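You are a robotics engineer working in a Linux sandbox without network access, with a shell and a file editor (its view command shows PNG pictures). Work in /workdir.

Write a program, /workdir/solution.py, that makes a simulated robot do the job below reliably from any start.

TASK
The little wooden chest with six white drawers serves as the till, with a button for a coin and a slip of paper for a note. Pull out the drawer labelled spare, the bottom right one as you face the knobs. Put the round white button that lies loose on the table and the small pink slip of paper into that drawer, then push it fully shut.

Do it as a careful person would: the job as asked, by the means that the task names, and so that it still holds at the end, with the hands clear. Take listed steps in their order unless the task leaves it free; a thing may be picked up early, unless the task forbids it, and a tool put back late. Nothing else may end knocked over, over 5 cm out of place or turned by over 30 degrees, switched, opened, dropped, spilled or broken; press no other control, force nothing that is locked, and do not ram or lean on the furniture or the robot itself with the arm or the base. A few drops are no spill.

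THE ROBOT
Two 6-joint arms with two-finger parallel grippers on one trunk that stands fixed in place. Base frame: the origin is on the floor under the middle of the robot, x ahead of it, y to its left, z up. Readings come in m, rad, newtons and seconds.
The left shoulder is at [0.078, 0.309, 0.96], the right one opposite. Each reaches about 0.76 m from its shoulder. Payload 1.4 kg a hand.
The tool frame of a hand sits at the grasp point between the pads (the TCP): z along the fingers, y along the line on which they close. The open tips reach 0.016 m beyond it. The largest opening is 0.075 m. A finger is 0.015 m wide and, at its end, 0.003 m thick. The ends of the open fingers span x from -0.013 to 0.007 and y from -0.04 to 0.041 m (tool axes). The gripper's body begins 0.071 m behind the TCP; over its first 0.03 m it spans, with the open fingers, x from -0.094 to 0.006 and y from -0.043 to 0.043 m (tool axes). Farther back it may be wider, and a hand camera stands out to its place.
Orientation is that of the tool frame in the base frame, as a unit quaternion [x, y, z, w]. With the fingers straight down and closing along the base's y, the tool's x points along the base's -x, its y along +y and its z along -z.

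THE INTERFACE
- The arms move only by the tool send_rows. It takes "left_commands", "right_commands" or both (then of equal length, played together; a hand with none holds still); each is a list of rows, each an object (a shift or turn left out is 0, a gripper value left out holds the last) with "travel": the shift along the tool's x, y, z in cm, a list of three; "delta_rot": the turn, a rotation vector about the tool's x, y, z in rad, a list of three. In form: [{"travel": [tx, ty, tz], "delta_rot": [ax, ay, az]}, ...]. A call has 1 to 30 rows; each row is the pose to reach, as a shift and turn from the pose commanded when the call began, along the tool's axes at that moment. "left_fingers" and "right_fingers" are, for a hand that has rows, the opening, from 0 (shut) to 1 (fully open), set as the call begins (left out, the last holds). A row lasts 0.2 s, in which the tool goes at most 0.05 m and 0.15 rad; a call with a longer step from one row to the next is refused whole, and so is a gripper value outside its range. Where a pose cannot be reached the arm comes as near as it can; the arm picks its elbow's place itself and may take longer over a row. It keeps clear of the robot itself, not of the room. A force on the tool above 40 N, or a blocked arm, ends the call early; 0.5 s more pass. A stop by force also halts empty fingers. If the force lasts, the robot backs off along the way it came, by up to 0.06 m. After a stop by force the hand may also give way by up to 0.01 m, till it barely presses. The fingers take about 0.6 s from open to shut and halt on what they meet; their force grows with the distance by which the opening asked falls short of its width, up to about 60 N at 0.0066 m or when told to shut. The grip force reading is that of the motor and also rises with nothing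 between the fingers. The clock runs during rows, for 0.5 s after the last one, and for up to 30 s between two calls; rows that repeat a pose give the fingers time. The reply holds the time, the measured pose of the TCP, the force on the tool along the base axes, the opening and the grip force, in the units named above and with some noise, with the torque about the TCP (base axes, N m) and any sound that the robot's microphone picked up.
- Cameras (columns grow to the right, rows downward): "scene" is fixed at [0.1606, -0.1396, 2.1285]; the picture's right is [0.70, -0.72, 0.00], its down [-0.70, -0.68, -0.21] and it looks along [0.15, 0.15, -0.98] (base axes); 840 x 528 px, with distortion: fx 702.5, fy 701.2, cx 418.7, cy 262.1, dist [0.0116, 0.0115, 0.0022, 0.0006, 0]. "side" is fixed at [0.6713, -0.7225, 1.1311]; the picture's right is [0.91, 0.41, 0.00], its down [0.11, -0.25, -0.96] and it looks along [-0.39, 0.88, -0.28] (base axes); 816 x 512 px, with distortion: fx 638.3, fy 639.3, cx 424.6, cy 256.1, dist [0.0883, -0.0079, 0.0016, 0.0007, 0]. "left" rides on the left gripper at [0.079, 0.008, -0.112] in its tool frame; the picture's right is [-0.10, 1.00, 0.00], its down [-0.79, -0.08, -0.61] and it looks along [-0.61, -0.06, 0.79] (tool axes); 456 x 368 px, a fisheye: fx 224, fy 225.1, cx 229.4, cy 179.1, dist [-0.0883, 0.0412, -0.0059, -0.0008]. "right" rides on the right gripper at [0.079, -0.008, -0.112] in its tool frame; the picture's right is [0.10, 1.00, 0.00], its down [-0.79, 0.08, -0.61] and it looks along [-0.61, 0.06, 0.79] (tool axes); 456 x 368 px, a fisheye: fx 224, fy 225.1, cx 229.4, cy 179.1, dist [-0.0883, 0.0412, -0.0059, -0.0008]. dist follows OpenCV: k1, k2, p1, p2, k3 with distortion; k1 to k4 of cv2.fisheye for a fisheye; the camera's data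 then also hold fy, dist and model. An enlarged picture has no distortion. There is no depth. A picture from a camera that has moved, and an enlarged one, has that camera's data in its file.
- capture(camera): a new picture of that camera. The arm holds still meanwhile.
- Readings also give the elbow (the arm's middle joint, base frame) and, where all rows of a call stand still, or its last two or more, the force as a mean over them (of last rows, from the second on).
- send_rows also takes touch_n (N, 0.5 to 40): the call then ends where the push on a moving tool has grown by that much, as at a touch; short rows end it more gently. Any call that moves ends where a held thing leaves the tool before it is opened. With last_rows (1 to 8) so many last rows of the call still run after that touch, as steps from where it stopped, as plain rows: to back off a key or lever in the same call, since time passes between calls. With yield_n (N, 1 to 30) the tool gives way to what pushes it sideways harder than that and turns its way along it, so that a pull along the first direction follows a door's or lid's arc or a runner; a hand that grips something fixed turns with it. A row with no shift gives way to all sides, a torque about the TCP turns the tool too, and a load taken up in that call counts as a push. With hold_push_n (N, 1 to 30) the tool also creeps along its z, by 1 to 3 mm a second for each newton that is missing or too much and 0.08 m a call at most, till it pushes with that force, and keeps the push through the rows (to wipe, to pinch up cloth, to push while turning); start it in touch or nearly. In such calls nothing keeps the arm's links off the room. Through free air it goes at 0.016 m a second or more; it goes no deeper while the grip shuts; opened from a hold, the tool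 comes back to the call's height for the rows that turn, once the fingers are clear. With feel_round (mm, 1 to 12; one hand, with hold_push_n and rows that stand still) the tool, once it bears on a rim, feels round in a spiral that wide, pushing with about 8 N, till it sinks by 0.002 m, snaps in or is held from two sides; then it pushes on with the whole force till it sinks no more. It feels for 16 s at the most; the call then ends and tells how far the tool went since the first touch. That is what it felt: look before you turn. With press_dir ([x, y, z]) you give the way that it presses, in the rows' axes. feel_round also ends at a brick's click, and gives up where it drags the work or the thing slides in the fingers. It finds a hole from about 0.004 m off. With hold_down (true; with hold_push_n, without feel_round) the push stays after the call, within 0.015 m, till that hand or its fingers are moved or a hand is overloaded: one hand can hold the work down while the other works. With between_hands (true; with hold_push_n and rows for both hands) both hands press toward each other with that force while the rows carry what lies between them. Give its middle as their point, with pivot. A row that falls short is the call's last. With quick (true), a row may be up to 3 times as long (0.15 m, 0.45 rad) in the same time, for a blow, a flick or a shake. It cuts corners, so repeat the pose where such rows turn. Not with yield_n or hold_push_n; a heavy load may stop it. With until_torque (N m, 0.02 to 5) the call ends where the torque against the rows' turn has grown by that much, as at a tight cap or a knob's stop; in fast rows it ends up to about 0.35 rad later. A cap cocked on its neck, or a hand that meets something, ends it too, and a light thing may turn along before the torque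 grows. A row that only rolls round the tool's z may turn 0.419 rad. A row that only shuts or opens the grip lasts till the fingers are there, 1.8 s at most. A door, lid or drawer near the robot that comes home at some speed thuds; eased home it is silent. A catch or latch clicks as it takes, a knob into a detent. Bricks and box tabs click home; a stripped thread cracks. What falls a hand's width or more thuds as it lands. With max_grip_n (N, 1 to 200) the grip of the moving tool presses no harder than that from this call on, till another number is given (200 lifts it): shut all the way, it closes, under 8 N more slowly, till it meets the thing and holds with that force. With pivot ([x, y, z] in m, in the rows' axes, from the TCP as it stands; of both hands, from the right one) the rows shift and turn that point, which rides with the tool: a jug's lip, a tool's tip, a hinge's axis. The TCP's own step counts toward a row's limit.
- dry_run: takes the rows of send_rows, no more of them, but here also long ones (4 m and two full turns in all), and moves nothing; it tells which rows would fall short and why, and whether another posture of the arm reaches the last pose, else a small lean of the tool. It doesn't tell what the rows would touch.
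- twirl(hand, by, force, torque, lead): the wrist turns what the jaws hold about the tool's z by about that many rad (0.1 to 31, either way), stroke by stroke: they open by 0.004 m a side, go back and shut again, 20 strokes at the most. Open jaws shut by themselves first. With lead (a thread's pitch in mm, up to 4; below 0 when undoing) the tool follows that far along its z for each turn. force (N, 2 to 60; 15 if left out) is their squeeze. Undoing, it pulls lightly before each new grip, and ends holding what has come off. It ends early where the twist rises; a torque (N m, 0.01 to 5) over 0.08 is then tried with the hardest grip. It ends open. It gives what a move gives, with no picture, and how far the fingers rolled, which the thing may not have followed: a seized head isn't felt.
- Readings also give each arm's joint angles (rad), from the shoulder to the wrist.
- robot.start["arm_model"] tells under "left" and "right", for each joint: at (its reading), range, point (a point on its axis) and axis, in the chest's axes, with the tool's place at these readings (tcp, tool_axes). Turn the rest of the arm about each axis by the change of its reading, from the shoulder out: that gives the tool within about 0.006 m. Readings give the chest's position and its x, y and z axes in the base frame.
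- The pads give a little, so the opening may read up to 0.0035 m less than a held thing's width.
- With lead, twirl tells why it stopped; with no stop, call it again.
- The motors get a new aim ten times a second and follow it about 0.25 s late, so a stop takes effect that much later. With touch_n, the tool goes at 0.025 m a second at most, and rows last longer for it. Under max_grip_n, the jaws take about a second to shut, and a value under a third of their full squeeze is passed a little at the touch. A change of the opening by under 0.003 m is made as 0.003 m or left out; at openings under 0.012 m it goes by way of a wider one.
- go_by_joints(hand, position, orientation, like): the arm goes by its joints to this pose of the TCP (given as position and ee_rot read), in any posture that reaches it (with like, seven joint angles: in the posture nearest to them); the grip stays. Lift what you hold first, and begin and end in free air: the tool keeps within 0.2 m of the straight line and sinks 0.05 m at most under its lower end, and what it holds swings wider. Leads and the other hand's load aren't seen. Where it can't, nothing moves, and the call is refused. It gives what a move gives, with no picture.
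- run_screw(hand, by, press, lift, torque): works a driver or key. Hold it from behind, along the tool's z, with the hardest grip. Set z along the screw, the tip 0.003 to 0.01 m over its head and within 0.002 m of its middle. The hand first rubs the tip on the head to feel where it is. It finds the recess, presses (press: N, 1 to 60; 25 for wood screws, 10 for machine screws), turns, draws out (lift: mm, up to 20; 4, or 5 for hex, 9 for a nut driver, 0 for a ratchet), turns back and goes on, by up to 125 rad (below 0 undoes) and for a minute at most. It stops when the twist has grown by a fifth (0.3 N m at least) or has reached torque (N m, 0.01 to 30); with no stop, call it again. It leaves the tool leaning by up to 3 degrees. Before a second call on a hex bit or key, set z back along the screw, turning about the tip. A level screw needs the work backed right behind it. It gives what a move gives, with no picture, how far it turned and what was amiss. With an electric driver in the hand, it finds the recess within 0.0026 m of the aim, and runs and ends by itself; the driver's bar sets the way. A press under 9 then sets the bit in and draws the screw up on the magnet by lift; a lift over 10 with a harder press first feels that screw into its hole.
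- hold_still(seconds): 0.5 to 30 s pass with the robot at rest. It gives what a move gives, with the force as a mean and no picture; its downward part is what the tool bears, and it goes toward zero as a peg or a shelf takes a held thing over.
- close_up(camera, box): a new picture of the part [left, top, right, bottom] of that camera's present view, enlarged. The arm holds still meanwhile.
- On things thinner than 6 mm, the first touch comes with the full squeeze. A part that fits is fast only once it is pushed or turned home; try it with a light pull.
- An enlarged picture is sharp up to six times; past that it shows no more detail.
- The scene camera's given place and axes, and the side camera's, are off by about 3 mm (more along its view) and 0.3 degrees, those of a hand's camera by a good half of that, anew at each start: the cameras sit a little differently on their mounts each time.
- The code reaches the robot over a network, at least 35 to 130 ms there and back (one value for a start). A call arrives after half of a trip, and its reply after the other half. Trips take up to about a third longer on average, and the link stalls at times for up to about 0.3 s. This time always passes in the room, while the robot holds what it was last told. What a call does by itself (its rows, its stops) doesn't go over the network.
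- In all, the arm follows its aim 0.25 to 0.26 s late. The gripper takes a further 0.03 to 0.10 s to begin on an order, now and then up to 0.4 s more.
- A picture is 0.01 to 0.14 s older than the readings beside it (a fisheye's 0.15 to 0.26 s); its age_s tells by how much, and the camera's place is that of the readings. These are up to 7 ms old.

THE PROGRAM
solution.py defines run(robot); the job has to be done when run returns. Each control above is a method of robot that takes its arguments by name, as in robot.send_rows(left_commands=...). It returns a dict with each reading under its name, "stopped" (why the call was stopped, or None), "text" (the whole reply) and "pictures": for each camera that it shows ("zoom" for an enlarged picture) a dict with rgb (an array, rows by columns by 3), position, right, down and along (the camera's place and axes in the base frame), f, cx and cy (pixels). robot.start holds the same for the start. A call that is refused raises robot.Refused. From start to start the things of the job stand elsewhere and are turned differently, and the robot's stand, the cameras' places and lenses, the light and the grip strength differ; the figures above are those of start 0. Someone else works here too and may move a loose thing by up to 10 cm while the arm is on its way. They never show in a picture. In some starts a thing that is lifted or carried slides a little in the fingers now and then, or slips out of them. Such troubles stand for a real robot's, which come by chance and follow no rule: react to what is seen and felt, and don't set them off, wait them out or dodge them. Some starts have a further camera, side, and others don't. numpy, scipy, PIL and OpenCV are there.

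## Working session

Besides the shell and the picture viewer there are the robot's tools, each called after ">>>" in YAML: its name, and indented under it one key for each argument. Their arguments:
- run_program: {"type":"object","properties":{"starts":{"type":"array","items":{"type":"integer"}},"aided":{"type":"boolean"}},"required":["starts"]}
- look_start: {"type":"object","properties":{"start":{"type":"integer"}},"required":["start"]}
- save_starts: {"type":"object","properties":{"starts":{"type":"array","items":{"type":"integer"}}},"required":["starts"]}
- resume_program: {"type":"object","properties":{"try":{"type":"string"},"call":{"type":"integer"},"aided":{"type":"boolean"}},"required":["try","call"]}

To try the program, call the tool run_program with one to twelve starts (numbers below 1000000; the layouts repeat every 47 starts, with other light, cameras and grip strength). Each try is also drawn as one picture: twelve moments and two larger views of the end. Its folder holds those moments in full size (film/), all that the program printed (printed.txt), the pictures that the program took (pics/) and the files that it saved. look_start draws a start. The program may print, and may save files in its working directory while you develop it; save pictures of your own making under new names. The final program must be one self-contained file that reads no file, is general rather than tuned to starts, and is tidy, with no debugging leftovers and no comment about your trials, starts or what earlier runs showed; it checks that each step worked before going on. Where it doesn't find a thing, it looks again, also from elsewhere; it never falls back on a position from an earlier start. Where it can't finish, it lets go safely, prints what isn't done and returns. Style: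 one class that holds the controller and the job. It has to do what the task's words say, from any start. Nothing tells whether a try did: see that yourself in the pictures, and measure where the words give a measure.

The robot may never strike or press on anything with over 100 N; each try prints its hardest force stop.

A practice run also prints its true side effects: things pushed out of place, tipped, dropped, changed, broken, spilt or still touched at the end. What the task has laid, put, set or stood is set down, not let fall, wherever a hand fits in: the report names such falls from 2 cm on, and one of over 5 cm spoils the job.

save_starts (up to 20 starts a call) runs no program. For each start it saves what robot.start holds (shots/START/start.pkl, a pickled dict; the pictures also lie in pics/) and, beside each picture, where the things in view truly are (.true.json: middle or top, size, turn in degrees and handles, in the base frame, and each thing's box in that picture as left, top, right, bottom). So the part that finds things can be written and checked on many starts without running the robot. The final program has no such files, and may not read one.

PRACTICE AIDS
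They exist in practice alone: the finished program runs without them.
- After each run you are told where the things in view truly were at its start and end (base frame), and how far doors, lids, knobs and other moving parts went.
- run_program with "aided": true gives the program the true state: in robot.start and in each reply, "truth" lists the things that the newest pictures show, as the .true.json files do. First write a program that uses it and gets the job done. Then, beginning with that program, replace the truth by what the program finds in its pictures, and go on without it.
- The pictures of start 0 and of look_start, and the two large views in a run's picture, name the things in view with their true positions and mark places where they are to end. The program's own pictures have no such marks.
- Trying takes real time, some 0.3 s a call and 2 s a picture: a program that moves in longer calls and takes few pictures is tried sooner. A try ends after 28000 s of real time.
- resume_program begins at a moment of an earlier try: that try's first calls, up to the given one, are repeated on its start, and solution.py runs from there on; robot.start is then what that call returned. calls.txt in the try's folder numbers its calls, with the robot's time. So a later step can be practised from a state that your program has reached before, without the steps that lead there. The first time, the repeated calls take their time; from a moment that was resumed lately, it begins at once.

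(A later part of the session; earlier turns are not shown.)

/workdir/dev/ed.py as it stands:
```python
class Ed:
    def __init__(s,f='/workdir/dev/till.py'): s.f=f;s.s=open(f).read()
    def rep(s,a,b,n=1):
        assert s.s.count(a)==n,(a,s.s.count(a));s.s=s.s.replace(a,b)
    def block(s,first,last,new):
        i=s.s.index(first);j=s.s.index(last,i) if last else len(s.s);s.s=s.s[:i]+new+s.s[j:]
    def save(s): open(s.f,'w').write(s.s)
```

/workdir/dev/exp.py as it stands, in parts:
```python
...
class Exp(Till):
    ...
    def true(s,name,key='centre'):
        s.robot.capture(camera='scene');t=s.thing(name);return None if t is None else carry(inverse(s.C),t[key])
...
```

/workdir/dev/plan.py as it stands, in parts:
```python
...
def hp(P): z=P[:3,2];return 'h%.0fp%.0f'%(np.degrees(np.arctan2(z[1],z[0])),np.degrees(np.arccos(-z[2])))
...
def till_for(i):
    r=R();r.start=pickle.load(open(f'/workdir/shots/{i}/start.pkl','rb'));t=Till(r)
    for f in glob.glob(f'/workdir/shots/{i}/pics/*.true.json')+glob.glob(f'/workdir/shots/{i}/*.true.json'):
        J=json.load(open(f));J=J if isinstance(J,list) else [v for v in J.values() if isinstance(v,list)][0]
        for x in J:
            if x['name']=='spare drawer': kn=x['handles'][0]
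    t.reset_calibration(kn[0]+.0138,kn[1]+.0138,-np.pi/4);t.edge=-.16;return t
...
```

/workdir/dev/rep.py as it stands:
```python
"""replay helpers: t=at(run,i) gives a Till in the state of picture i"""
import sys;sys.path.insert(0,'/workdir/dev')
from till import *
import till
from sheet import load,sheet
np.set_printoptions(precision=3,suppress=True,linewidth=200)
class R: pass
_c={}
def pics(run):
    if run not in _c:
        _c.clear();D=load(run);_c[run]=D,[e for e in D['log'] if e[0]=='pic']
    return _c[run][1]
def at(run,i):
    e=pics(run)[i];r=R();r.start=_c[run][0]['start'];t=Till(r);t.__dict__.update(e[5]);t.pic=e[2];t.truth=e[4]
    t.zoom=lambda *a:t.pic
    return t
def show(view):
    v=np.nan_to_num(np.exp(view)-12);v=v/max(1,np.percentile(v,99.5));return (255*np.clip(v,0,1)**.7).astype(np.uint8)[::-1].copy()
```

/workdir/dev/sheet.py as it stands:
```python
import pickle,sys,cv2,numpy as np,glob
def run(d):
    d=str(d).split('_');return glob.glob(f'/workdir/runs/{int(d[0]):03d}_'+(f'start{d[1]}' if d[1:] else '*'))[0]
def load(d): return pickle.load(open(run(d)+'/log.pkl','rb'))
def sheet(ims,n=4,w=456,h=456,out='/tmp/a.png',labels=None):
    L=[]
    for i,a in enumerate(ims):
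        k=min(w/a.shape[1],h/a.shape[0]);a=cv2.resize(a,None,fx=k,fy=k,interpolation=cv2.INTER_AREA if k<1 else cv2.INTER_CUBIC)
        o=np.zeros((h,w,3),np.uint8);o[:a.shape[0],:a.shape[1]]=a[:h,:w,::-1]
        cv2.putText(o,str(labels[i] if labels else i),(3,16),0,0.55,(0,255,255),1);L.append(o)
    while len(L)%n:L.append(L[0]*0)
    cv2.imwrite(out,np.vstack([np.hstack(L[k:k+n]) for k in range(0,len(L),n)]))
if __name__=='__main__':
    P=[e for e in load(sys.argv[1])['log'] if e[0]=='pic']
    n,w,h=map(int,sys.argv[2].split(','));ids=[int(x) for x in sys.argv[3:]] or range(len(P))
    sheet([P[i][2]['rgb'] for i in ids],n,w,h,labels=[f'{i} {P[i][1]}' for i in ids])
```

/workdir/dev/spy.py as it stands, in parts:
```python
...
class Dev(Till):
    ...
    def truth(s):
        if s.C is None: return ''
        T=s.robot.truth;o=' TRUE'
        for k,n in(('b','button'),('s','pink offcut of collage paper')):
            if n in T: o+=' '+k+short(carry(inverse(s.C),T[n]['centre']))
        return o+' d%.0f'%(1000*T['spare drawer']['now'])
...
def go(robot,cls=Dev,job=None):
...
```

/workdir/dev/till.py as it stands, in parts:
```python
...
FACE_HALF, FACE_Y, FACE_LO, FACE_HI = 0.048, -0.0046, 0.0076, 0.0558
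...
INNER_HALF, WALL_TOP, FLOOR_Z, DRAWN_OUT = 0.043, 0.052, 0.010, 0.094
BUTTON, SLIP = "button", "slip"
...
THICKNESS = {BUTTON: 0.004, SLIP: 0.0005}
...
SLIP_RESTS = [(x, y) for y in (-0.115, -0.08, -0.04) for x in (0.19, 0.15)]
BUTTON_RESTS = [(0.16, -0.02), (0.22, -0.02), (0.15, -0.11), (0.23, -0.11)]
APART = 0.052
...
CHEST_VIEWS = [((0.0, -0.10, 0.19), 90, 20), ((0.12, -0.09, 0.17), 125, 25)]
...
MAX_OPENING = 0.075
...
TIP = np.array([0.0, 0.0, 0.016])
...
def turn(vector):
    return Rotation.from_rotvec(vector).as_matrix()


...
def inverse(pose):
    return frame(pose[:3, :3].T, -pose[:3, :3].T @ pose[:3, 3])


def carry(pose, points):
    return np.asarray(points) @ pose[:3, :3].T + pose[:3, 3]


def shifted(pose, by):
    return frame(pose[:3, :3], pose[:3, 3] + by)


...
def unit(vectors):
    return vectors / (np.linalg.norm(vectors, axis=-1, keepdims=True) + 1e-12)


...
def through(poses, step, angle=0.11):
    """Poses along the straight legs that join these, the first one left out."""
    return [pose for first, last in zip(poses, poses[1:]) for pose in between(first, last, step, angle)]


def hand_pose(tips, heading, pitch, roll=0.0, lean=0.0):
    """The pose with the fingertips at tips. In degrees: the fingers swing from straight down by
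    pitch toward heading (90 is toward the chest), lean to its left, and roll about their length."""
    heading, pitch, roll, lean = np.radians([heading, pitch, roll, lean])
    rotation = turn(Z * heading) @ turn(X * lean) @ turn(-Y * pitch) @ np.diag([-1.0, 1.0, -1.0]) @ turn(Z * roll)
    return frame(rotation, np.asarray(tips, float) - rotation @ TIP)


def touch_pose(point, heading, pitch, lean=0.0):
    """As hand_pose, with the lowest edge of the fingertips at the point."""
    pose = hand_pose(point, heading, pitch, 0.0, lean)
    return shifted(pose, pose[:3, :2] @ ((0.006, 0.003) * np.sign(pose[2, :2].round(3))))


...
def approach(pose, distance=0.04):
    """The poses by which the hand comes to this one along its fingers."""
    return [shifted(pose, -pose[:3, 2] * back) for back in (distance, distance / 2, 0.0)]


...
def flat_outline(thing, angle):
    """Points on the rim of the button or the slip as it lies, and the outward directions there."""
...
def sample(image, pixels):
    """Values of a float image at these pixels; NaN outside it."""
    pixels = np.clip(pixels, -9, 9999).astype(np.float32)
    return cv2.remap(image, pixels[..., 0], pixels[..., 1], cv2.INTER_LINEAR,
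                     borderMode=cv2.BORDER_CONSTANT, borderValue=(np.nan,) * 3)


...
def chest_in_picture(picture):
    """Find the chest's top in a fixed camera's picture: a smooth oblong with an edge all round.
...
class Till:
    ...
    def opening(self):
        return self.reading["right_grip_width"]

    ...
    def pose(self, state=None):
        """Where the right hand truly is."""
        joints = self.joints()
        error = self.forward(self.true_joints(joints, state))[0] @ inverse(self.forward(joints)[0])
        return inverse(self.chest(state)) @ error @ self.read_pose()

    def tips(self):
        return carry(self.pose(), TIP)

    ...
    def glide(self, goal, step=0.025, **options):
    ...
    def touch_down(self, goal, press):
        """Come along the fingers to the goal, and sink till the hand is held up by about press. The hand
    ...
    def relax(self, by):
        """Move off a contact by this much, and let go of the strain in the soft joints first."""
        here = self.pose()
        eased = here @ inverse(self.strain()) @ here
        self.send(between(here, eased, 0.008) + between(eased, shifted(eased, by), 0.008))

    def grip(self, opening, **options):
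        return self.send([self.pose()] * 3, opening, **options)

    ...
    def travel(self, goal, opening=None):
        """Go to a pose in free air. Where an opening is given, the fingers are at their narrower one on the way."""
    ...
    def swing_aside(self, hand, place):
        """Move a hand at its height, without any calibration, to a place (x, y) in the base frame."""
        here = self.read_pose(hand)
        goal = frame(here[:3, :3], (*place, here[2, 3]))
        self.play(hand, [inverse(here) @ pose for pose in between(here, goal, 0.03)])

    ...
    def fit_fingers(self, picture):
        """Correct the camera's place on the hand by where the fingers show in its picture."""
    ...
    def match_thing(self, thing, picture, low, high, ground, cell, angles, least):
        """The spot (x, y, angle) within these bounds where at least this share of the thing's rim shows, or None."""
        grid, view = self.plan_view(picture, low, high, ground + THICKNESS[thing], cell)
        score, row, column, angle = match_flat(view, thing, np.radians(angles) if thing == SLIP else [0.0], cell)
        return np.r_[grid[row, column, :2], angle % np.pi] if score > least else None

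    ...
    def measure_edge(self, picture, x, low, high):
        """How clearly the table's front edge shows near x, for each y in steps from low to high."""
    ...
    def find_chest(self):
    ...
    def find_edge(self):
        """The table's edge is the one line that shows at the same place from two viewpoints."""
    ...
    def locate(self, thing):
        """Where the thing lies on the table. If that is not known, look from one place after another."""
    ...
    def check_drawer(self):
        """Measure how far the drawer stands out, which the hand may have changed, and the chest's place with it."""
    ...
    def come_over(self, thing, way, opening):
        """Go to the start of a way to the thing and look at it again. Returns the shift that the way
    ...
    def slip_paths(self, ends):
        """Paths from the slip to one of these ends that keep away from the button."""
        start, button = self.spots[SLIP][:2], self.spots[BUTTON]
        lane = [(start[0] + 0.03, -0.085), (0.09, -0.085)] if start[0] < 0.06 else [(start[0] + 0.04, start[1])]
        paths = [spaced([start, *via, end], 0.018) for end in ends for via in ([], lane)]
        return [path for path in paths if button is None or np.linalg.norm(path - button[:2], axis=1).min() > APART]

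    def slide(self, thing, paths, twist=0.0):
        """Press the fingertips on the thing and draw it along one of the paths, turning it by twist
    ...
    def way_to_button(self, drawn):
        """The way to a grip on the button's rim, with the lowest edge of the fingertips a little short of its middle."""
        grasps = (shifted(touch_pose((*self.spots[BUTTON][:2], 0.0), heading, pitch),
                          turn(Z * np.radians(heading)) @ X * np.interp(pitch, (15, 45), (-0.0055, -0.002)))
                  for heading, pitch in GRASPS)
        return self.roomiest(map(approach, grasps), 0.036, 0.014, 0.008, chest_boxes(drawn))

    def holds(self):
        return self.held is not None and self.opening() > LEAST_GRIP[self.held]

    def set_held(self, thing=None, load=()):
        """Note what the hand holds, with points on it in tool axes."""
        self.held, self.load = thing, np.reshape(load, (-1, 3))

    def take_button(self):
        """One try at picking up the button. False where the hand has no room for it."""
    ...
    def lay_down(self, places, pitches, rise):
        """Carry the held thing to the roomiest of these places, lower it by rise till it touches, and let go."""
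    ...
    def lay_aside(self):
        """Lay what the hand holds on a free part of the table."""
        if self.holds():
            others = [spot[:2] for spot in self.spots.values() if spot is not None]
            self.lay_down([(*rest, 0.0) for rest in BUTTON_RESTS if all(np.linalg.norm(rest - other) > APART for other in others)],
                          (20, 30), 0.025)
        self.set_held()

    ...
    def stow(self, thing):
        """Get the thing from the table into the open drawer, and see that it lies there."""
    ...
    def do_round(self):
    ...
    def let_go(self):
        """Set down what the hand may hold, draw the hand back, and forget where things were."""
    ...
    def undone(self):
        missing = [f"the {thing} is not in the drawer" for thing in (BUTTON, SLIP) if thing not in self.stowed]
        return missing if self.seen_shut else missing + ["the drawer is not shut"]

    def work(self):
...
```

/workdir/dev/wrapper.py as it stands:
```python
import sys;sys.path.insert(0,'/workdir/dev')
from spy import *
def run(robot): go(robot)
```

View /workdir/runs/023_start162/hold.png

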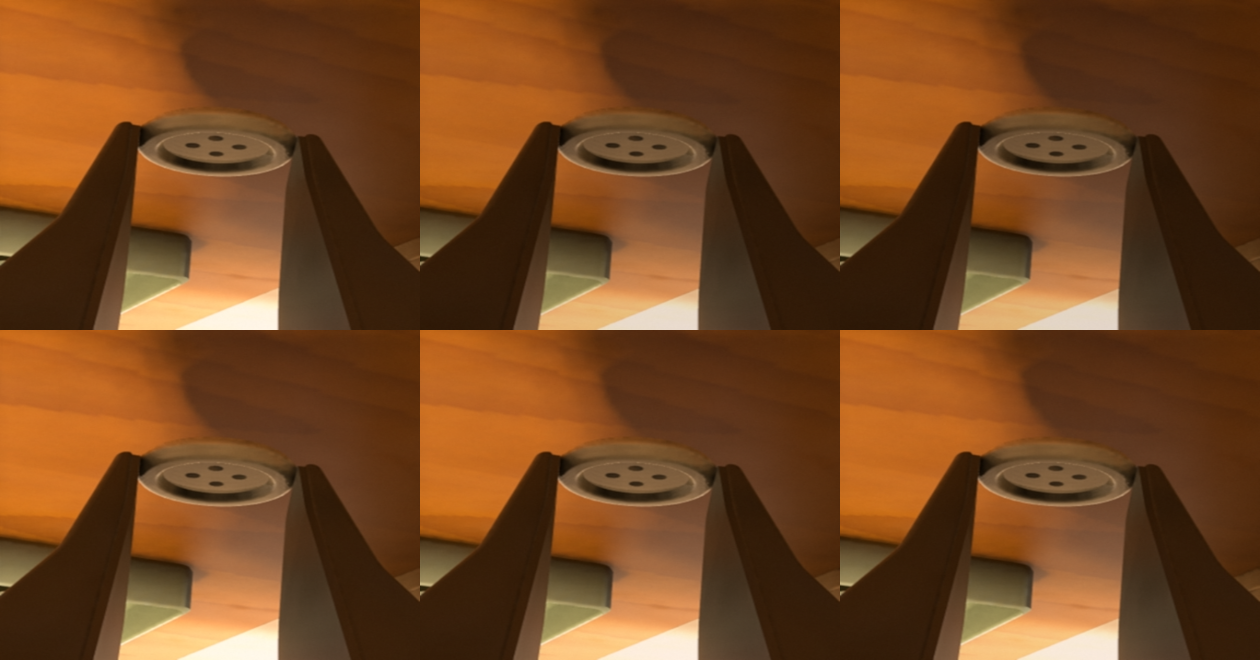

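```bash
cd /workdir; cat dev/det.py; python3 dev/det.py 021 | cut -c1-200; python3 dev/det.py 020 | cut -c1-200
```

```text
# grasps and slides of a run: det.py 020
import sys,re,glob
g=lambda l:[float(x) for x in re.search(r'tip \[(.*?)\]',l).group(1).split()]
tr=lambda l,k:[float(x) for x in re.search(k+r'\[(.*?)\]',l[l.index('TRUE'):]).group(1).split()]
for f in sorted(glob.glob(f'/workdir/runs/{sys.argv[1]}_*/trace.txt')):
  L=open(f).read().split('\n');o=[];ctx=''
  for i,l in enumerate(L):
    w=l.split()
    if w[:1]==['>']: ctx=' '.join(w[1:3])
    T=[x for x in L[:i] if 'TRUE' in x][-1:];N=[x for x in L[i:] if 'TRUE' in x][:1]
    if ctx=='take_button' and w[:2]==['grip','0']:
        p=g(l);b=tr(T[0],'b') if T else (0,0);o.append('B(%.0f,%.0f)%s z%.1f d(%.0f,%.0f) %s'%(b[0],b[1],''.join(w[-3:-1]),p[2],p[0]-b[0],p[1]-b[1],w[-1][:-1]))
    if ctx=='take_slip' and w[:2]==['grip','0']: o.append('S '+w[-1][:-1])
    if ctx.startswith('slide') and w[:1]==['relax'] and T and N:
        k=ctx[6];p=g(l);a=tr(T[0],k);b=tr(N[0],k);o.append('~%s(%.0f,%.0f)>(%.0f,%.0f) tip(%.0f,%.0f,%.0f)%s'%(k,*a[:2],*b[:2],*p,w[-2]))
  print(f.split('/')[3][9:],*o,sep=' | ')
146 | B(26,-125)h110p15 z2.6 d(-2,-0) w20.6 | ~s(-134,-80)>(190,-116) tip(180,-106,16)p32 | B(158,-21)h110p15 z2.4 d(2,-4) w20.6 | ~s(190,-116)>(194,-148) tip(194,-138,6)p12 | S w1.4
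162 | ~b(96,74)>(130,43) tip(138,46,17)p33 | ~s(-134,-80)>(185,-114) tip(183,-103,10)p31 | B(130,43)h109p35 z5.5 d(3,4) w20.4 | ~s(185,-114)>(197,-145) tip(195,-139,10)p11 | S w1.4
164 | B(79,-49)h109p46 z6.3 d(2,6) w20.7 | ~s(-133,-80)>(191,-118) tip(182,-106,16)p32 | B(159,-23)h108p16 z3.7 d(3,2) w20.7 | ~s(191,-118)>(193,-149) tip(193,-139,6)p12 | S w1.4
170 | ~s(-134,-80)>(189,-108) tip(179,-105,14)p32 | B(174,60)h109p36 z5.7 d(4,7) w20.5 | ~s(189,-108)>(196,-143) tip(194,-137,12)p12 | S w1.3
172 | B(61,-59)h110p36 z4.2 d(1,4) w20.4 | ~s(-139,-80)>(188,-120) tip(180,-108,13)p32 | B(160,-23)h109p15 z2.4 d(1,2) w20.7 | ~s(188,-120)>(199,-147) tip(198,-141,7)p11 | S w1.4
186 | ~s(-133,-80)>(190,-114) tip(180,-107,12)p32 | B(141,53)h99p25 z4.5 d(1,4) w20.8 | ~s(190,-114)>(193,-150) tip(191,-139,10)p12 | S w1.5
61 | B(71,-37)h110p46 z6.2 d(1,4) w20.5 | ~s(-134,-80)>(149,-40) tip(145,-28,6)p31 | B(150,-111)h110p15 z1.8 d(2,-2) w20.5 | ~s(149,-40)>(195,-147) tip(196,-135,3)p22 | S w1.3
68 | ~b(88,19)>(122,-15) tip(128,-12,9)p28 | ~s(-134,-80)>(187,-116) tip(184,-104,6)p31 | B(122,-15)h89p15 z2.7 d(1,2) w20.9 | ~s(187,-116)>(192,-155) tip(195,-144,4)p11 | S w1.5
73 | ~b(98,61)>(134,26) tip(133,26,8)p33 | ~s(-133,-80)>(189,-112) tip(185,-101,4)p32 | B(134,26)h109p26 z4.3 d(2,4) w20.8 | ~s(189,-112)>(194,-152) tip(194,-143,2)p11 | S w1.6
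80 | ~s(-133,-80)>(187,-116) tip(181,-108,6)p32 | B(108,58)h139p45 z7.7 d(-4,3) w20.3 | ~s(187,-116)>(193,-148) tip(196,-139,3)p12 | S w1.8
```

```bash
cd /workdir; python3 - <<'EOF'
import json,glob
f=sorted(glob.glob('shots/1/**/*.true.json',recursive=True))[0]
d=json.load(open(f))
L=d if isinstance(d,list) else d.get('things',d)
for t in L:
    if t['name']=='button': print(t)
EOF
cat > solution.py <<'EOF'
import sys;sys.path.insert(0,'/workdir/dev')
from spy import *
def job(s):
    s.fit_fingers(s.lens); s.find_chest(); s.check_drawer(); s.find_edge()
    s.locate(BUTTON); s.take_button(); s.lay_aside(); L=[]
    low=lambda: carry(s.pose(),(0.006,0,0.016))
    for pitch,press in ((35,.003),(35,.007),(15,.003),(15,.007),(45,.003),(45,.007)):
        spot=s.locate(BUTTON); d=turn(Z*np.radians(108))@X
        way=approach(shifted(touch_pose((*spot[:2],0.0),108,pitch),d*np.interp(pitch,(15,45),(-0.0055,-0.002))))
        shift=s.come_over(BUTTON,way,0.036)
        if shift is None: continue
        b=s.spots[BUTTON]
        s.touch_down(shifted(way[2],shift),press); a=low(); f0=s.reading['right_ft_force']
        s.grip(0.0,max_grip_n=20); c=low(); w=s.opening()
        rim = np.c_[flat_outline(BUTTON, 0)[0] + carry(way[2], TIP)[:2], np.zeros(24)]
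        s.set_held(BUTTON, carry(inverse(way[2]), rim)); s.spots[BUTTON]=None
        s.relax((way[0]-way[2])[:3,3]); s.reading=s.robot.hold_still(seconds=.5)
        p=s.robot.close_up(camera='right',box=[190,125,270,190])['pictures']['zoom']['rgb'];L.append(cv2.resize(p,(420,330))[60:240,:,::-1])
        t=carry(inverse(s.C),s.robot.truth['button']['centre'])-low()
        print('p%d press%.0f: s%.1f h%.1f>%.1f fz%.1f w%.1f true-low s%.1f z%.1f'%(pitch,1000*press,1000*(np.r_[b[:2],0]-c)@d,1000*a[2],1000*c[2],f0[2],1000*w,1000*t@d,1000*t[2]),end=' | ')
        s.lay_aside()
    cv2.imwrite('hold.png',np.vstack([np.hstack(L[0::2]),np.hstack(L[1::2])]))
def run(robot): go(robot,job=job)
EOF
```

```text
{'name': 'button', 'centre': [0.436, -0.005, 0.762], 'size': [0.022, 0.021, 0.004], 'yaw': 5.0, 'tilt': 0, 'foot_top_z': [0.76, 0.764]}
```

>>> run_program:
  starts: [186,94]
  aided: true

```text
start 186: the program ran to its end; ended at 207 s after 180 calls; force stops 0; side effects: none; picture: runs/024_start186/film.png
truly, at the start (base frame, m): spare drawer middle [0.459, 0.03, 0.782], slid to 0.0 (shut 0.0, open 0.095); button middle [0.564, -0.065, 0.762], turned 141.0 degrees; pink offcut of collage paper middle [0.276, 0.035, 0.761], its own corners [[0.276, 0.006, 0.76], [0.301, 0.05, 0.76], [0.275, 0.065, 0.76], [0.25, 0.021, 0.76]], 100% lying open; buds drawer middle [0.312, 0.177, 0.838], slid to 0.0 (shut 0.0, open 0.095); blossoms drawer middle [0.386, 0.103, 0.838], slid to 0.0 (shut 0.0, open 0.095); trim chest middle [0.399, 0.117, 0.819], turned -45.0 degrees; glue sticks drawer middle [0.312, 0.177, 0.782], slid to 0.0 (shut 0.0, open 0.095); cameos drawer middle [0.386, 0.103, 0.782], slid to 0.0 (shut 0.0, open 0.095); buttons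 drawer middle [0.459, 0.03, 0.838], slid to 0.0 (shut 0.0, open 0.095); pearl-trimmed dress form middle [0.581, 0.315, 0.872], turned -57.0 degrees; peach-rose dress form middle [0.503, 0.361, 0.779], turned -38.0 degrees; white paper rose middle [0.627, 0.018, 0.772], turned -180.0 degrees
truly, at the end (base frame, m): spare drawer middle [0.459, 0.03, 0.782], slid to 0.0 (shut 0.0, open 0.095); button middle [0.524, -0.134, 0.762], turned 56.0 degrees; pink offcut of collage paper middle [0.276, 0.035, 0.761], its own corners [[0.276, 0.006, 0.76], [0.301, 0.05, 0.76], [0.275, 0.065, 0.76], [0.25, 0.021, 0.76]], 100% lying open; buttons drawer middle [0.459, 0.03, 0.838], slid to 0.0 (shut 0.0, open 0.095); white paper rose middle [0.66, -0.016, 0.772], turned -82.0 degrees; white paper rose middle [0.627, 0.018, 0.772], turned -180.0 degrees; green rose tray middle [0.661, 0.018, 0.767], turned -45.0 degrees; white paper rose middle [0.696, 0.018, 0.772], turned 36.0 degrees; white paper rose middle [0.661, 0.053, 0.772], turned -126.0 degrees; brown offcut of collage paper middle [0.283, 0.545, 0.761], its own corners [[0.263, 0.523, 0.76], [0.311, 0.538, 0.76], [0.302, 0.566, 0.76], [0.254, 0.552, 0.76]], 100% lying open; small craft tongs middle [0.751, 0.002, 0.766], turned 45.0 degrees; papered torso middle [0.171, 0.517, 0.766], turned -45.0 degrees; cameos drawer middle [0.386, 0.103, 0.782], slid to 0.0 (shut 0.0, open 0.095); blossoms drawer middle [0.386, 0.103, 0.838], slid to 0.0 (shut 0.0, open 0.095); trim chest middle [0.399, 0.117, 0.819], turned -45.0 degrees; pearl flourish middle [0.23, 0.611, 0.762], turned -45.0 degrees
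truly, parts that move: spare drawer slides from 0 (shut) to 95 (open) mm: 0 at the start, 0 to 0 on the way, 0 at the end; buds drawer slides from 0 (shut) to 95 (open) mm: 0 at the start, 0 to 0 on the way, 0 at the end; blossoms drawer slides from 0 (shut) to 95 (open) mm: 0 at the start, 0 to 0 on the way, 0 at the end; glue sticks drawer slides from 0 (shut) to 95 (open) mm: 0 at the start, 0 to 0 on the way, 0 at the end; cameos drawer slides from 0 (shut) to 95 (open) mm: 0 at the start, 0 to 0 on the way, 0 at the end; buttons drawer slides from 0 (shut) to 95 (open) mm: 0 at the start, 0 to 0 on the way, 0 at the end
p35 press3: s-2.3 h0.7>2.4 fz3.8 w0.0 true-low s33.8 z-25.8 | p35 press7: s-0.6 h1.1>1.0 fz5.1 w20.5 true-low s4.9 z-0.2 | p15 press3: s4.9 h0.9>1.1 fz2.3 w20.8 true-low s7.0 z-0.1 | p15 press7: s3.9 h0.6>0.8 fz4.1 w20.5 true-low s6.3 z-0.1 | p45 press3: s-1.4 h1.1>1.3 fz4.2 w0.0 true-low s43.9 z-18.5 | p45 press7: s-2.3 h1.1>1.6 fz6.1 w20.8 true-low s2.3 z-0.0 |

start 94: the program ran to its end; ended at 225 s after 197 calls; force stops 0; side effects: none; picture: runs/024_start94/film.png
truly, at the start (base frame, m): spare drawer middle [0.459, 0.03, 0.782], slid to 0.0 (shut 0.0, open 0.095); button middle [0.594, -0.138, 0.762], turned 123.0 degrees; pink offcut of collage paper middle [0.276, 0.035, 0.761], its own corners [[0.276, 0.006, 0.76], [0.301, 0.05, 0.76], [0.275, 0.065, 0.76], [0.25, 0.021, 0.76]], 100% lying open; brown offcut of collage paper middle [0.283, 0.545, 0.761], its own corners [[0.263, 0.523, 0.76], [0.311, 0.538, 0.76], [0.302, 0.566, 0.76], [0.254, 0.552, 0.76]], 100% lying open; papered torso middle [0.171, 0.517, 0.766], turned -45.0 degrees; buttons drawer middle [0.459, 0.03, 0.838], slid to 0.0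 (shut 0.0, open 0.095); pearl flourish middle [0.23, 0.611, 0.762], turned -45.0 degrees; blossoms drawer middle [0.386, 0.103, 0.838], slid to 0.0 (shut 0.0, open 0.095); buds drawer middle [0.312, 0.177, 0.838], slid to 0.0 (shut 0.0, open 0.095); white torso middle [0.118, 0.57, 0.766], turned -45.0 degrees; pearl flourish middle [0.201, 0.64, 0.762], turned -45.0 degrees; peach-rose dress form middle [0.503, 0.361, 0.779], turned -38.0 degrees; trim chest middle [0.399, 0.117, 0.819], turned -45.0 degrees; cameos drawer middle [0.386, 0.103, 0.782], slid to 0.0 (shut 0.0, open 0.095); flourish card middle [0.187, 0.654, 0.76], turned -45.0 degrees; glue sticks drawer middle [0.312, 0.177, 0.782], slid to 0.0 (shut 0.0, open 0.095)
truly, at the end (base frame, m): spare drawer middle [0.459, 0.03, 0.782], slid to 0.0 (shut 0.0, open 0.095); button middle [0.522, -0.135, 0.762], turned 5.0 degrees; pink offcut of collage paper middle [0.276, 0.035, 0.761], its own corners [[0.276, 0.006, 0.76], [0.301, 0.05, 0.76], [0.275, 0.065, 0.76], [0.25, 0.021, 0.76]], 100% lying open; buttons drawer middle [0.459, 0.03, 0.838], slid to 0.0 (shut 0.0, open 0.095); white paper rose middle [0.66, -0.016, 0.772], turned -82.0 degrees; white paper rose middle [0.627, 0.018, 0.772], turned -180.0 degrees; green rose tray middle [0.661, 0.018, 0.767], turned -45.0 degrees; white paper rose middle [0.696, 0.018, 0.772], turned 36.0 degrees; white paper rose middle [0.661, 0.053, 0.772], turned -126.0 degrees; small craft tongs middle [0.751, 0.002, 0.766], turned 45.0 degrees; brown offcut of collage paper middle [0.283, 0.545, 0.761], its own corners [[0.263, 0.523, 0.76], [0.311, 0.538, 0.76], [0.302, 0.566, 0.76], [0.254, 0.552, 0.76]], 100% lying open; papered torso middle [0.171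, 0.517, 0.766], turned -45.0 degrees; cameos drawer middle [0.386, 0.103, 0.782], slid to 0.0 (shut 0.0, open 0.095); blossoms drawer middle [0.386, 0.103, 0.838], slid to 0.0 (shut 0.0, open 0.095); trim chest middle [0.399, 0.117, 0.819], turned -45.0 degrees; pearl flourish middle [0.23, 0.611, 0.762], turned -45.0 degrees
truly, parts that move: spare drawer slides from 0 (shut) to 95 (open) mm: 0 at the start, 0 to 0 on the way, 0 at the end; buttons drawer slides from 0 (shut) to 95 (open) mm: 0 at the start, 0 to 0 on the way, 0 at the end; blossoms drawer slides from 0 (shut) to 95 (open) mm: 0 at the start, 0 to 0 on the way, 0 at the end; buds drawer slides from 0 (shut) to 95 (open) mm: 0 at the start, 0 to 0 on the way, 0 at the end; cameos drawer slides from 0 (shut) to 95 (open) mm: 0 at the start, 0 to 0 on the way, 0 at the end; glue sticks drawer slides from 0 (shut) to 95 (open) mm: 0 at the start, 0 to 0 on the way, 0 at the end; glue gun trigger turns from 0 (shut) to 20 (open) degrees: -0 at the start, -0 to -0 on the way, -0 at the end
p35 press3: s-0.2 h1.1>1.3 fz2.4 w20.4 true-low s5.4 z-0.3 | p35 press7: s-2.7 h1.2>1.3 fz3.7 w20.8 true-low s3.2 z0.0 | p15 press3: s3.2 h1.9>1.6 fz3.6 w20.6 true-low s5.6 z-0.5 | p15 press7: s3.0 h1.4>1.4 fz3.9 w20.6 true-low s5.0 z-0.7 | p45 press3: s-1.8 h1.5>2.1 fz3.8 w20.6 true-low s3.7 z-1.1 | p45 press7: s-3.6 h0.9>1.4 fz7.0 w20.6 true-low s-0.7 z-0.5 |
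```

```bash
cd /workdir; python3 -c "
import cv2,numpy as np
cv2.imwrite('/tmp/a.png',np.vstack([cv2.imread('runs/024_start%d/hold.png'%s) for s in (186,94)]))"
```

```text
(no output)
```

View /tmp/a.png

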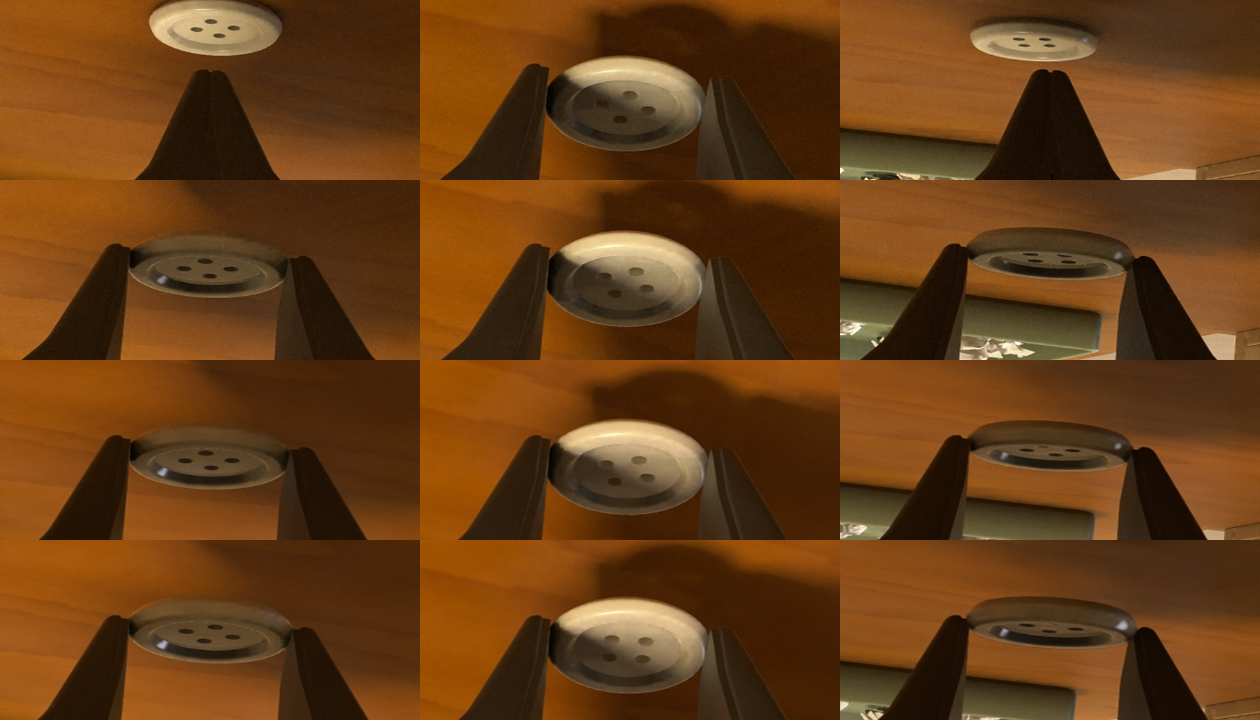

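```bash
cd /workdir; cat > /tmp/e.py <<'EOF'
import sys;sys.path.insert(0,'/workdir/dev')
from ed import Ed
e=Ed()
e.rep("self.touch_down(shifted(way[2], shift), 0.003)","self.touch_down(shifted(way[2], shift), 0.006)")
e.block("    def lay_out(self):","    def stow(self, thing):",'''    def button_is_handy(self):
        """Whether the button lies clear of the open drawer, where fairly upright fingers get a deep grip on it."""
        x, y, _ = self.spots[BUTTON]
        way = self.way_to_button(DRAWN_OUT) if abs(x) > FACE_HALF + 0.06 or y > 0.02 else None
        return way is not None and -way[-1][2, 2] > np.cos(np.radians(30))

    def lay_out(self):
        """Before the drawer is in the way, bring the things to where the hand gets at them once it is open."""
        for _ in range(10):
            button, slip = (None if thing in self.stowed else self.locate(thing) for thing in (BUTTON, SLIP))
            slip_far = slip is not None and (slip[0] < 0.11 or slip[1] > -0.02)
            paths = self.slip_paths(SLIP_RESTS) if slip_far else None
            awkward = button is not None and (paths == [] or not self.button_is_handy())
            if awkward and self.take_button():
                self.lay_aside()
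            elif not (paths and self.slide(SLIP, paths)):
                return

''')
e.rep('''            self.swing_aside("right", (0.27, -0.35))
        raise''','''            self.swing_aside("right", (0.27, -0.35))
        self.state = None
        raise''')
e.block("    def let_go(self):","    def undone(self):",'''    def let_go(self):
        """Draw the hand back, set down what it may hold, and forget where things were. False if it stays stuck."""
        for _ in range(3):
            try:
                if self.state is not None:
                    if not self.holds():
                        self.grip(min(self.opening() + 0.012, MAX_OPENING))
                    self.glide(approach(self.pose(), 0.03)[0], 0.01)
                    self.lay_aside()
                    self.travel(hand_pose(*CHEST_VIEWS[1]), MAX_OPENING)
                self.state, self.spots = None, {BUTTON: None, SLIP: None}
                return True
            except self.troubles as trouble:
                print(f"Stopped while letting go: {trouble}")
        return False

''')
e.block("    def work(self):","            if not self.undone():",'''    def work(self):
        self.fit_fingers(self.lens)
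        for _ in range(4):
            try:
                self.do_round()
            except self.troubles as trouble:
                print(f"Stopped: {trouble}")
                if not self.let_go():
                    break
''')
e.rep("        self.robot, self.reading = robot, robot.start\n","        self.robot, self.reading = robot, robot.start\n        self.troubles = (RuntimeError, robot.Refused)\n")
e.save()
EOF
python3 /tmp/e.py; awk 'length>120{print FILENAME": "FNR": "length}' dev/till.py; cat dev/plan.py
```

```text
dev/till.py: 48: 121
dev/till.py: 812: 124
dev/till.py: 820: 124
dev/till.py: 867: 121
dev/till.py: 938: 123
dev/till.py: 988: 123
dev/till.py: 1002: 122
dev/till.py: 1026: 121
dev/till.py: 1081: 124
dev/till.py: 1114: 131
# offline: planning for every layout with its own chest place
import sys,time,json,pickle;sys.path.insert(0,'/workdir/dev')
from till import *
B=np.load('/workdir/dev/buttons.npy')[:47]
def hp(P): z=P[:3,2];return 'h%.0fp%.0f'%(np.degrees(np.arctan2(z[1],z[0])),np.degrees(np.arccos(-z[2])))
class Stop(Exception): pass
class R: pass
import glob
def till_for(i):
    r=R();r.start=pickle.load(open(f'/workdir/shots/{i}/start.pkl','rb'));t=Till(r)
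    for f in glob.glob(f'/workdir/shots/{i}/pics/*.true.json')+glob.glob(f'/workdir/shots/{i}/*.true.json'):
        J=json.load(open(f));J=J if isinstance(J,list) else [v for v in J.values() if isinstance(v,list)][0]
        for x in J:
            if x['name']=='spare drawer': kn=x['handles'][0]
    t.reset_calibration(kn[0]+.0138,kn[1]+.0138,-np.pi/4);t.edge=-.16;return t
if __name__=='__main__':
  o=[]
  for i,b in enumerate(B):
    t=till_for(i);t.spots[BUTTON]=np.r_[b,0];t.spots[SLIP]=np.array([-.134,-.08,1.83])
    el=lambda w:np.degrees(t.slack(w)/.035+STRETCHED)
    aw=t.slip_paths(SLIP_RESTS)==[] or abs(b[0])<.108 and b[1]<.02;w=None if aw else t.way_to_button(DRAWN_OUT)
    if w is None:
        w=t.way_to_button(0.)
        if w is None:
            def co(th,way,op): o.append('%d:DRAG %s c%.0f e%.0f'%(i,hp(way[2]),1000*t.clearance(way,0.),el(way)));raise Stop
            t.come_over=co
            try: t.draw_button_out();o.append('%d:NONE'%i)
            except Stop: pass
        else: o.append('%d:a %s c%.0f e%.0f'%(i,hp(w[2]),1000*t.clearance(w,.036),el(w)))
    elif hp(w[2])!='h110p15': o.append('%d:%s c%.0f e%.0f'%(i,hp(w[2]),1000*t.clearance(w,.036,chest_boxes(DRAWN_OUT)),el(w)))
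  print(*o,sep=' | ')
```

```bash
cd /workdir; cat > /tmp/e.py <<'EOF'
import sys;sys.path.insert(0,'/workdir/dev')
from ed import Ed
e=Ed()
e.rep("""LEANING = [(pitch, side * lean) for pitch, lean in ((33, 10), (20, 18), (10, 27), (3, 31), (24, 24)) for side in (-1, 1)]""",
"""LEANING = [(pitch, side * lean) for pitch, lean in ((33, 10), (20, 18), (10, 27), (3, 31), (24, 24))
           for side in (-1, 1)]""")
e.rep("""        return self.match_thing(thing, picture, low, high, 0.0, 0.0004, np.degrees(spot[2]) + np.arange(-4.5, 5, 1.5), 0.72)""",
"""        angles = np.degrees(spot[2]) + np.arange(-4.5, 5, 1.5)
        return self.match_thing(thing, picture, low, high, 0.0, 0.0004, angles, 0.72)""")
e.rep("""        lines = [np.nan_to_num(sample(strength, np.stack([columns, rows + slope * (columns - columns.mean())], -1))).mean(1)
                 for slope in np.linspace(-0.04, 0.04, 9)]
        return low - 0.0005 + 0.0005 * np.arange(len(strength)), np.max(lines, 0)""",
"""        lines = [sample(strength, np.stack([columns, rows + slope * (columns - columns.mean())], -1))
                 for slope in np.linspace(-0.04, 0.04, 9)]
        return low - 0.0005 + 0.0005 * np.arange(len(strength)), np.nan_to_num(lines).mean(2).max(0)""")
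e.rep("""            places, clear = self.measure_edge(self.robot.capture(camera="right")["pictures"]["right"], 0.08, -0.21, -0.1)""",
"""            places, clear = self.measure_edge(self.capture("right"), 0.08, -0.21, -0.1)""")
e.rep("""chest_in_picture(self.robot.capture(camera=camera)["pictures"][camera])""","""chest_in_picture(self.capture(camera))""")
e.rep("""                picture = self.robot.capture(camera="right")["pictures"]["right"]
                spot = self.match_thing(thing, picture, (-0.3""","""                spot = self.match_thing(thing, self.capture("right"), (-0.3""")
e.rep("""    def zoom(self, points, margin):""","""    def capture(self, camera):
        return self.robot.capture(camera=camera)["pictures"][camera]

    def zoom(self, points, margin):""")
e.rep("""            pushes = (hand_pose((0.031, FACE_Y, 0.03), heading, pitch, 90) for pitch in (62, 55) for heading in (105, 115))""",
"""            pushes = (hand_pose((0.031, FACE_Y, 0.03), heading, pitch, 90)
                      for pitch in (62, 55) for heading in (105, 115))""")
e.rep("""            points = np.c_[path + off_middle * np.c_[np.cos(angles), np.sin(angles)], np.full(len(path), THICKNESS[thing])]
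            poses = [touch_pose(point, heading + by - twist / 2, pitch, lean) for point, by in zip(points, turns)]""",
"""            points = path + off_middle * np.c_[np.cos(angles), np.sin(angles)]
            poses = [touch_pose((*point, THICKNESS[thing]), heading + by - twist / 2, pitch, lean)
                     for point, by in zip(points, turns)]""")
e.rep("""        legs = through(way[2:], 0.02, 0.15)
""","""        legs, onward = through(way[2:], 0.02, 0.15), unit((way[-1] - way[2])[:3, 3] * (1, 1, 0))
""")
e.rep("""unit(way[-1][:2, 3] - way[2][:2, 3]) @ (carry(pose, TIP) - self.tips())[:2] < 0.003""","""onward @ (carry(pose, TIP) - self.tips()) < 0.003""")
e.rep('''"""The way to a grip on the button's rim, with the lowest edge of the fingertips a little short of its middle."""''',
'''"""The way to a grip on the button's rim, with the fingertips' lowest edge a little short of its middle."""''')
e.rep("""        self.set_held(SLIP, [TIP + (side, 0.0, along * juts) for side in (-0.016, 0.0, 0.016) for along in (0.1, 0.5, 1.0)])""",
"""        self.set_held(SLIP, [TIP + (side, 0.0, along * juts)
                             for side in (-0.016, 0.0, 0.016) for along in (0.1, 0.5, 1.0)])""")
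e.rep("""            self.lay_down([(*rest, 0.0) for rest in BUTTON_RESTS if all(np.linalg.norm(rest - other) > APART for other in others)],
                          (20, 30), 0.025)""","""            free = [rest for rest in BUTTON_RESTS if all(np.linalg.norm(rest - other) > APART for other in others)]
            self.lay_down([(*rest, 0.0) for rest in free], (20, 30), 0.025)""")
e.save()
EOF
python3 /tmp/e.py; awk 'length>120{print FILENAME": "FNR": "length}' dev/till.py; grep -n -A1 'self.match_thing(thing, self.capture' dev/till.py
cat > dev/plan2.py <<'EOF'
from plan import *
o=[];bad=[]
for i,b in enumerate(B):
    t=till_for(i);t.spots[BUTTON]=np.r_[b,0];t.spots[SLIP]=np.array([-.134,-.08,1.83])
    if t.slip_paths(SLIP_RESTS)==[] or not t.button_is_handy():
        w=t.way_to_button(0.);o.append('%d:%s'%(i,'drag' if w is None else hp(w[2])))
    for k,r in enumerate(BUTTON_RESTS):
        for d in ((.005,.005),(-.005,.005),(0,-.005)):
            t.spots[BUTTON]=np.r_[np.add(r,d),0]
            if not t.button_is_handy(): bad.append((i,k))
print(*o);print('unhandy rests',sorted(set(bad)))
EOF
cd dev; python3 plan2.py
```

```text
881:                spot = self.match_thing(thing, self.capture("right"), (-0.3, self.edge - 0.03), (0.4, 0.2), 0.0, 0.002,
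882-                                        np.arange(0, 180, 15), 0.72)Traceback (most recent call last):
  File "/workdir/dev/plan2.py", line 4, in <module>
    t=till_for(i);t.spots[BUTTON]=np.r_[b,0];t.spots[SLIP]=np.array([-.134,-.08,1.83])
  File "/workdir/dev/plan.py", line 10, in till_for
    r=R();r.start=pickle.load(open(f'/workdir/shots/{i}/start.pkl','rb'));t=Till(r)
                                                                            ~~~~^^^
  File "/workdir/dev/till.py", line 464, in __init__
    self.troubles = (RuntimeError, robot.Refused)
                                   ^^^^^^^^^^^^^
AttributeError: 'R' object has no attribute 'Refused'
```

```bash
cd /workdir/dev; sed -i 's/^class R: pass/class R: Refused=Stop/' plan.py; grep -n "class R" rep.py; python3 plan2.py
```

```text
7:class R: pass
1:h110p45 3:h110p15 4:h110p15 5:h110p15 11:drag 14:h110p45 20:h110p25 21:drag 22:h110p15 23:h110p45 24:h110p35 25:h110p15 26:drag 28:h110p15 31:h110p35 32:h110p15 33:h140p45 34:h110p35 36:h110p15 37:drag 40:drag 43:h110p15
unhandy rests [(10, 1), (11, 1), (14, 1), (21, 1), (27, 1), (32, 1), (34, 1), (43, 1)]
```

```bash
cd /workdir/dev; sed -i 's/^class R: pass/class R: Refused=KeyError/' rep.py; sed -i 's/BUTTON_RESTS = \[(0.16, -0.02), (0.22, -0.02),/BUTTON_RESTS = [(0.16, -0.02), (0.21, -0.035),/' till.py; python3 plan2.py | tail -1; cd ..; cp dev/wrapper.py solution.py
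```

```text
unhandy rests []
```

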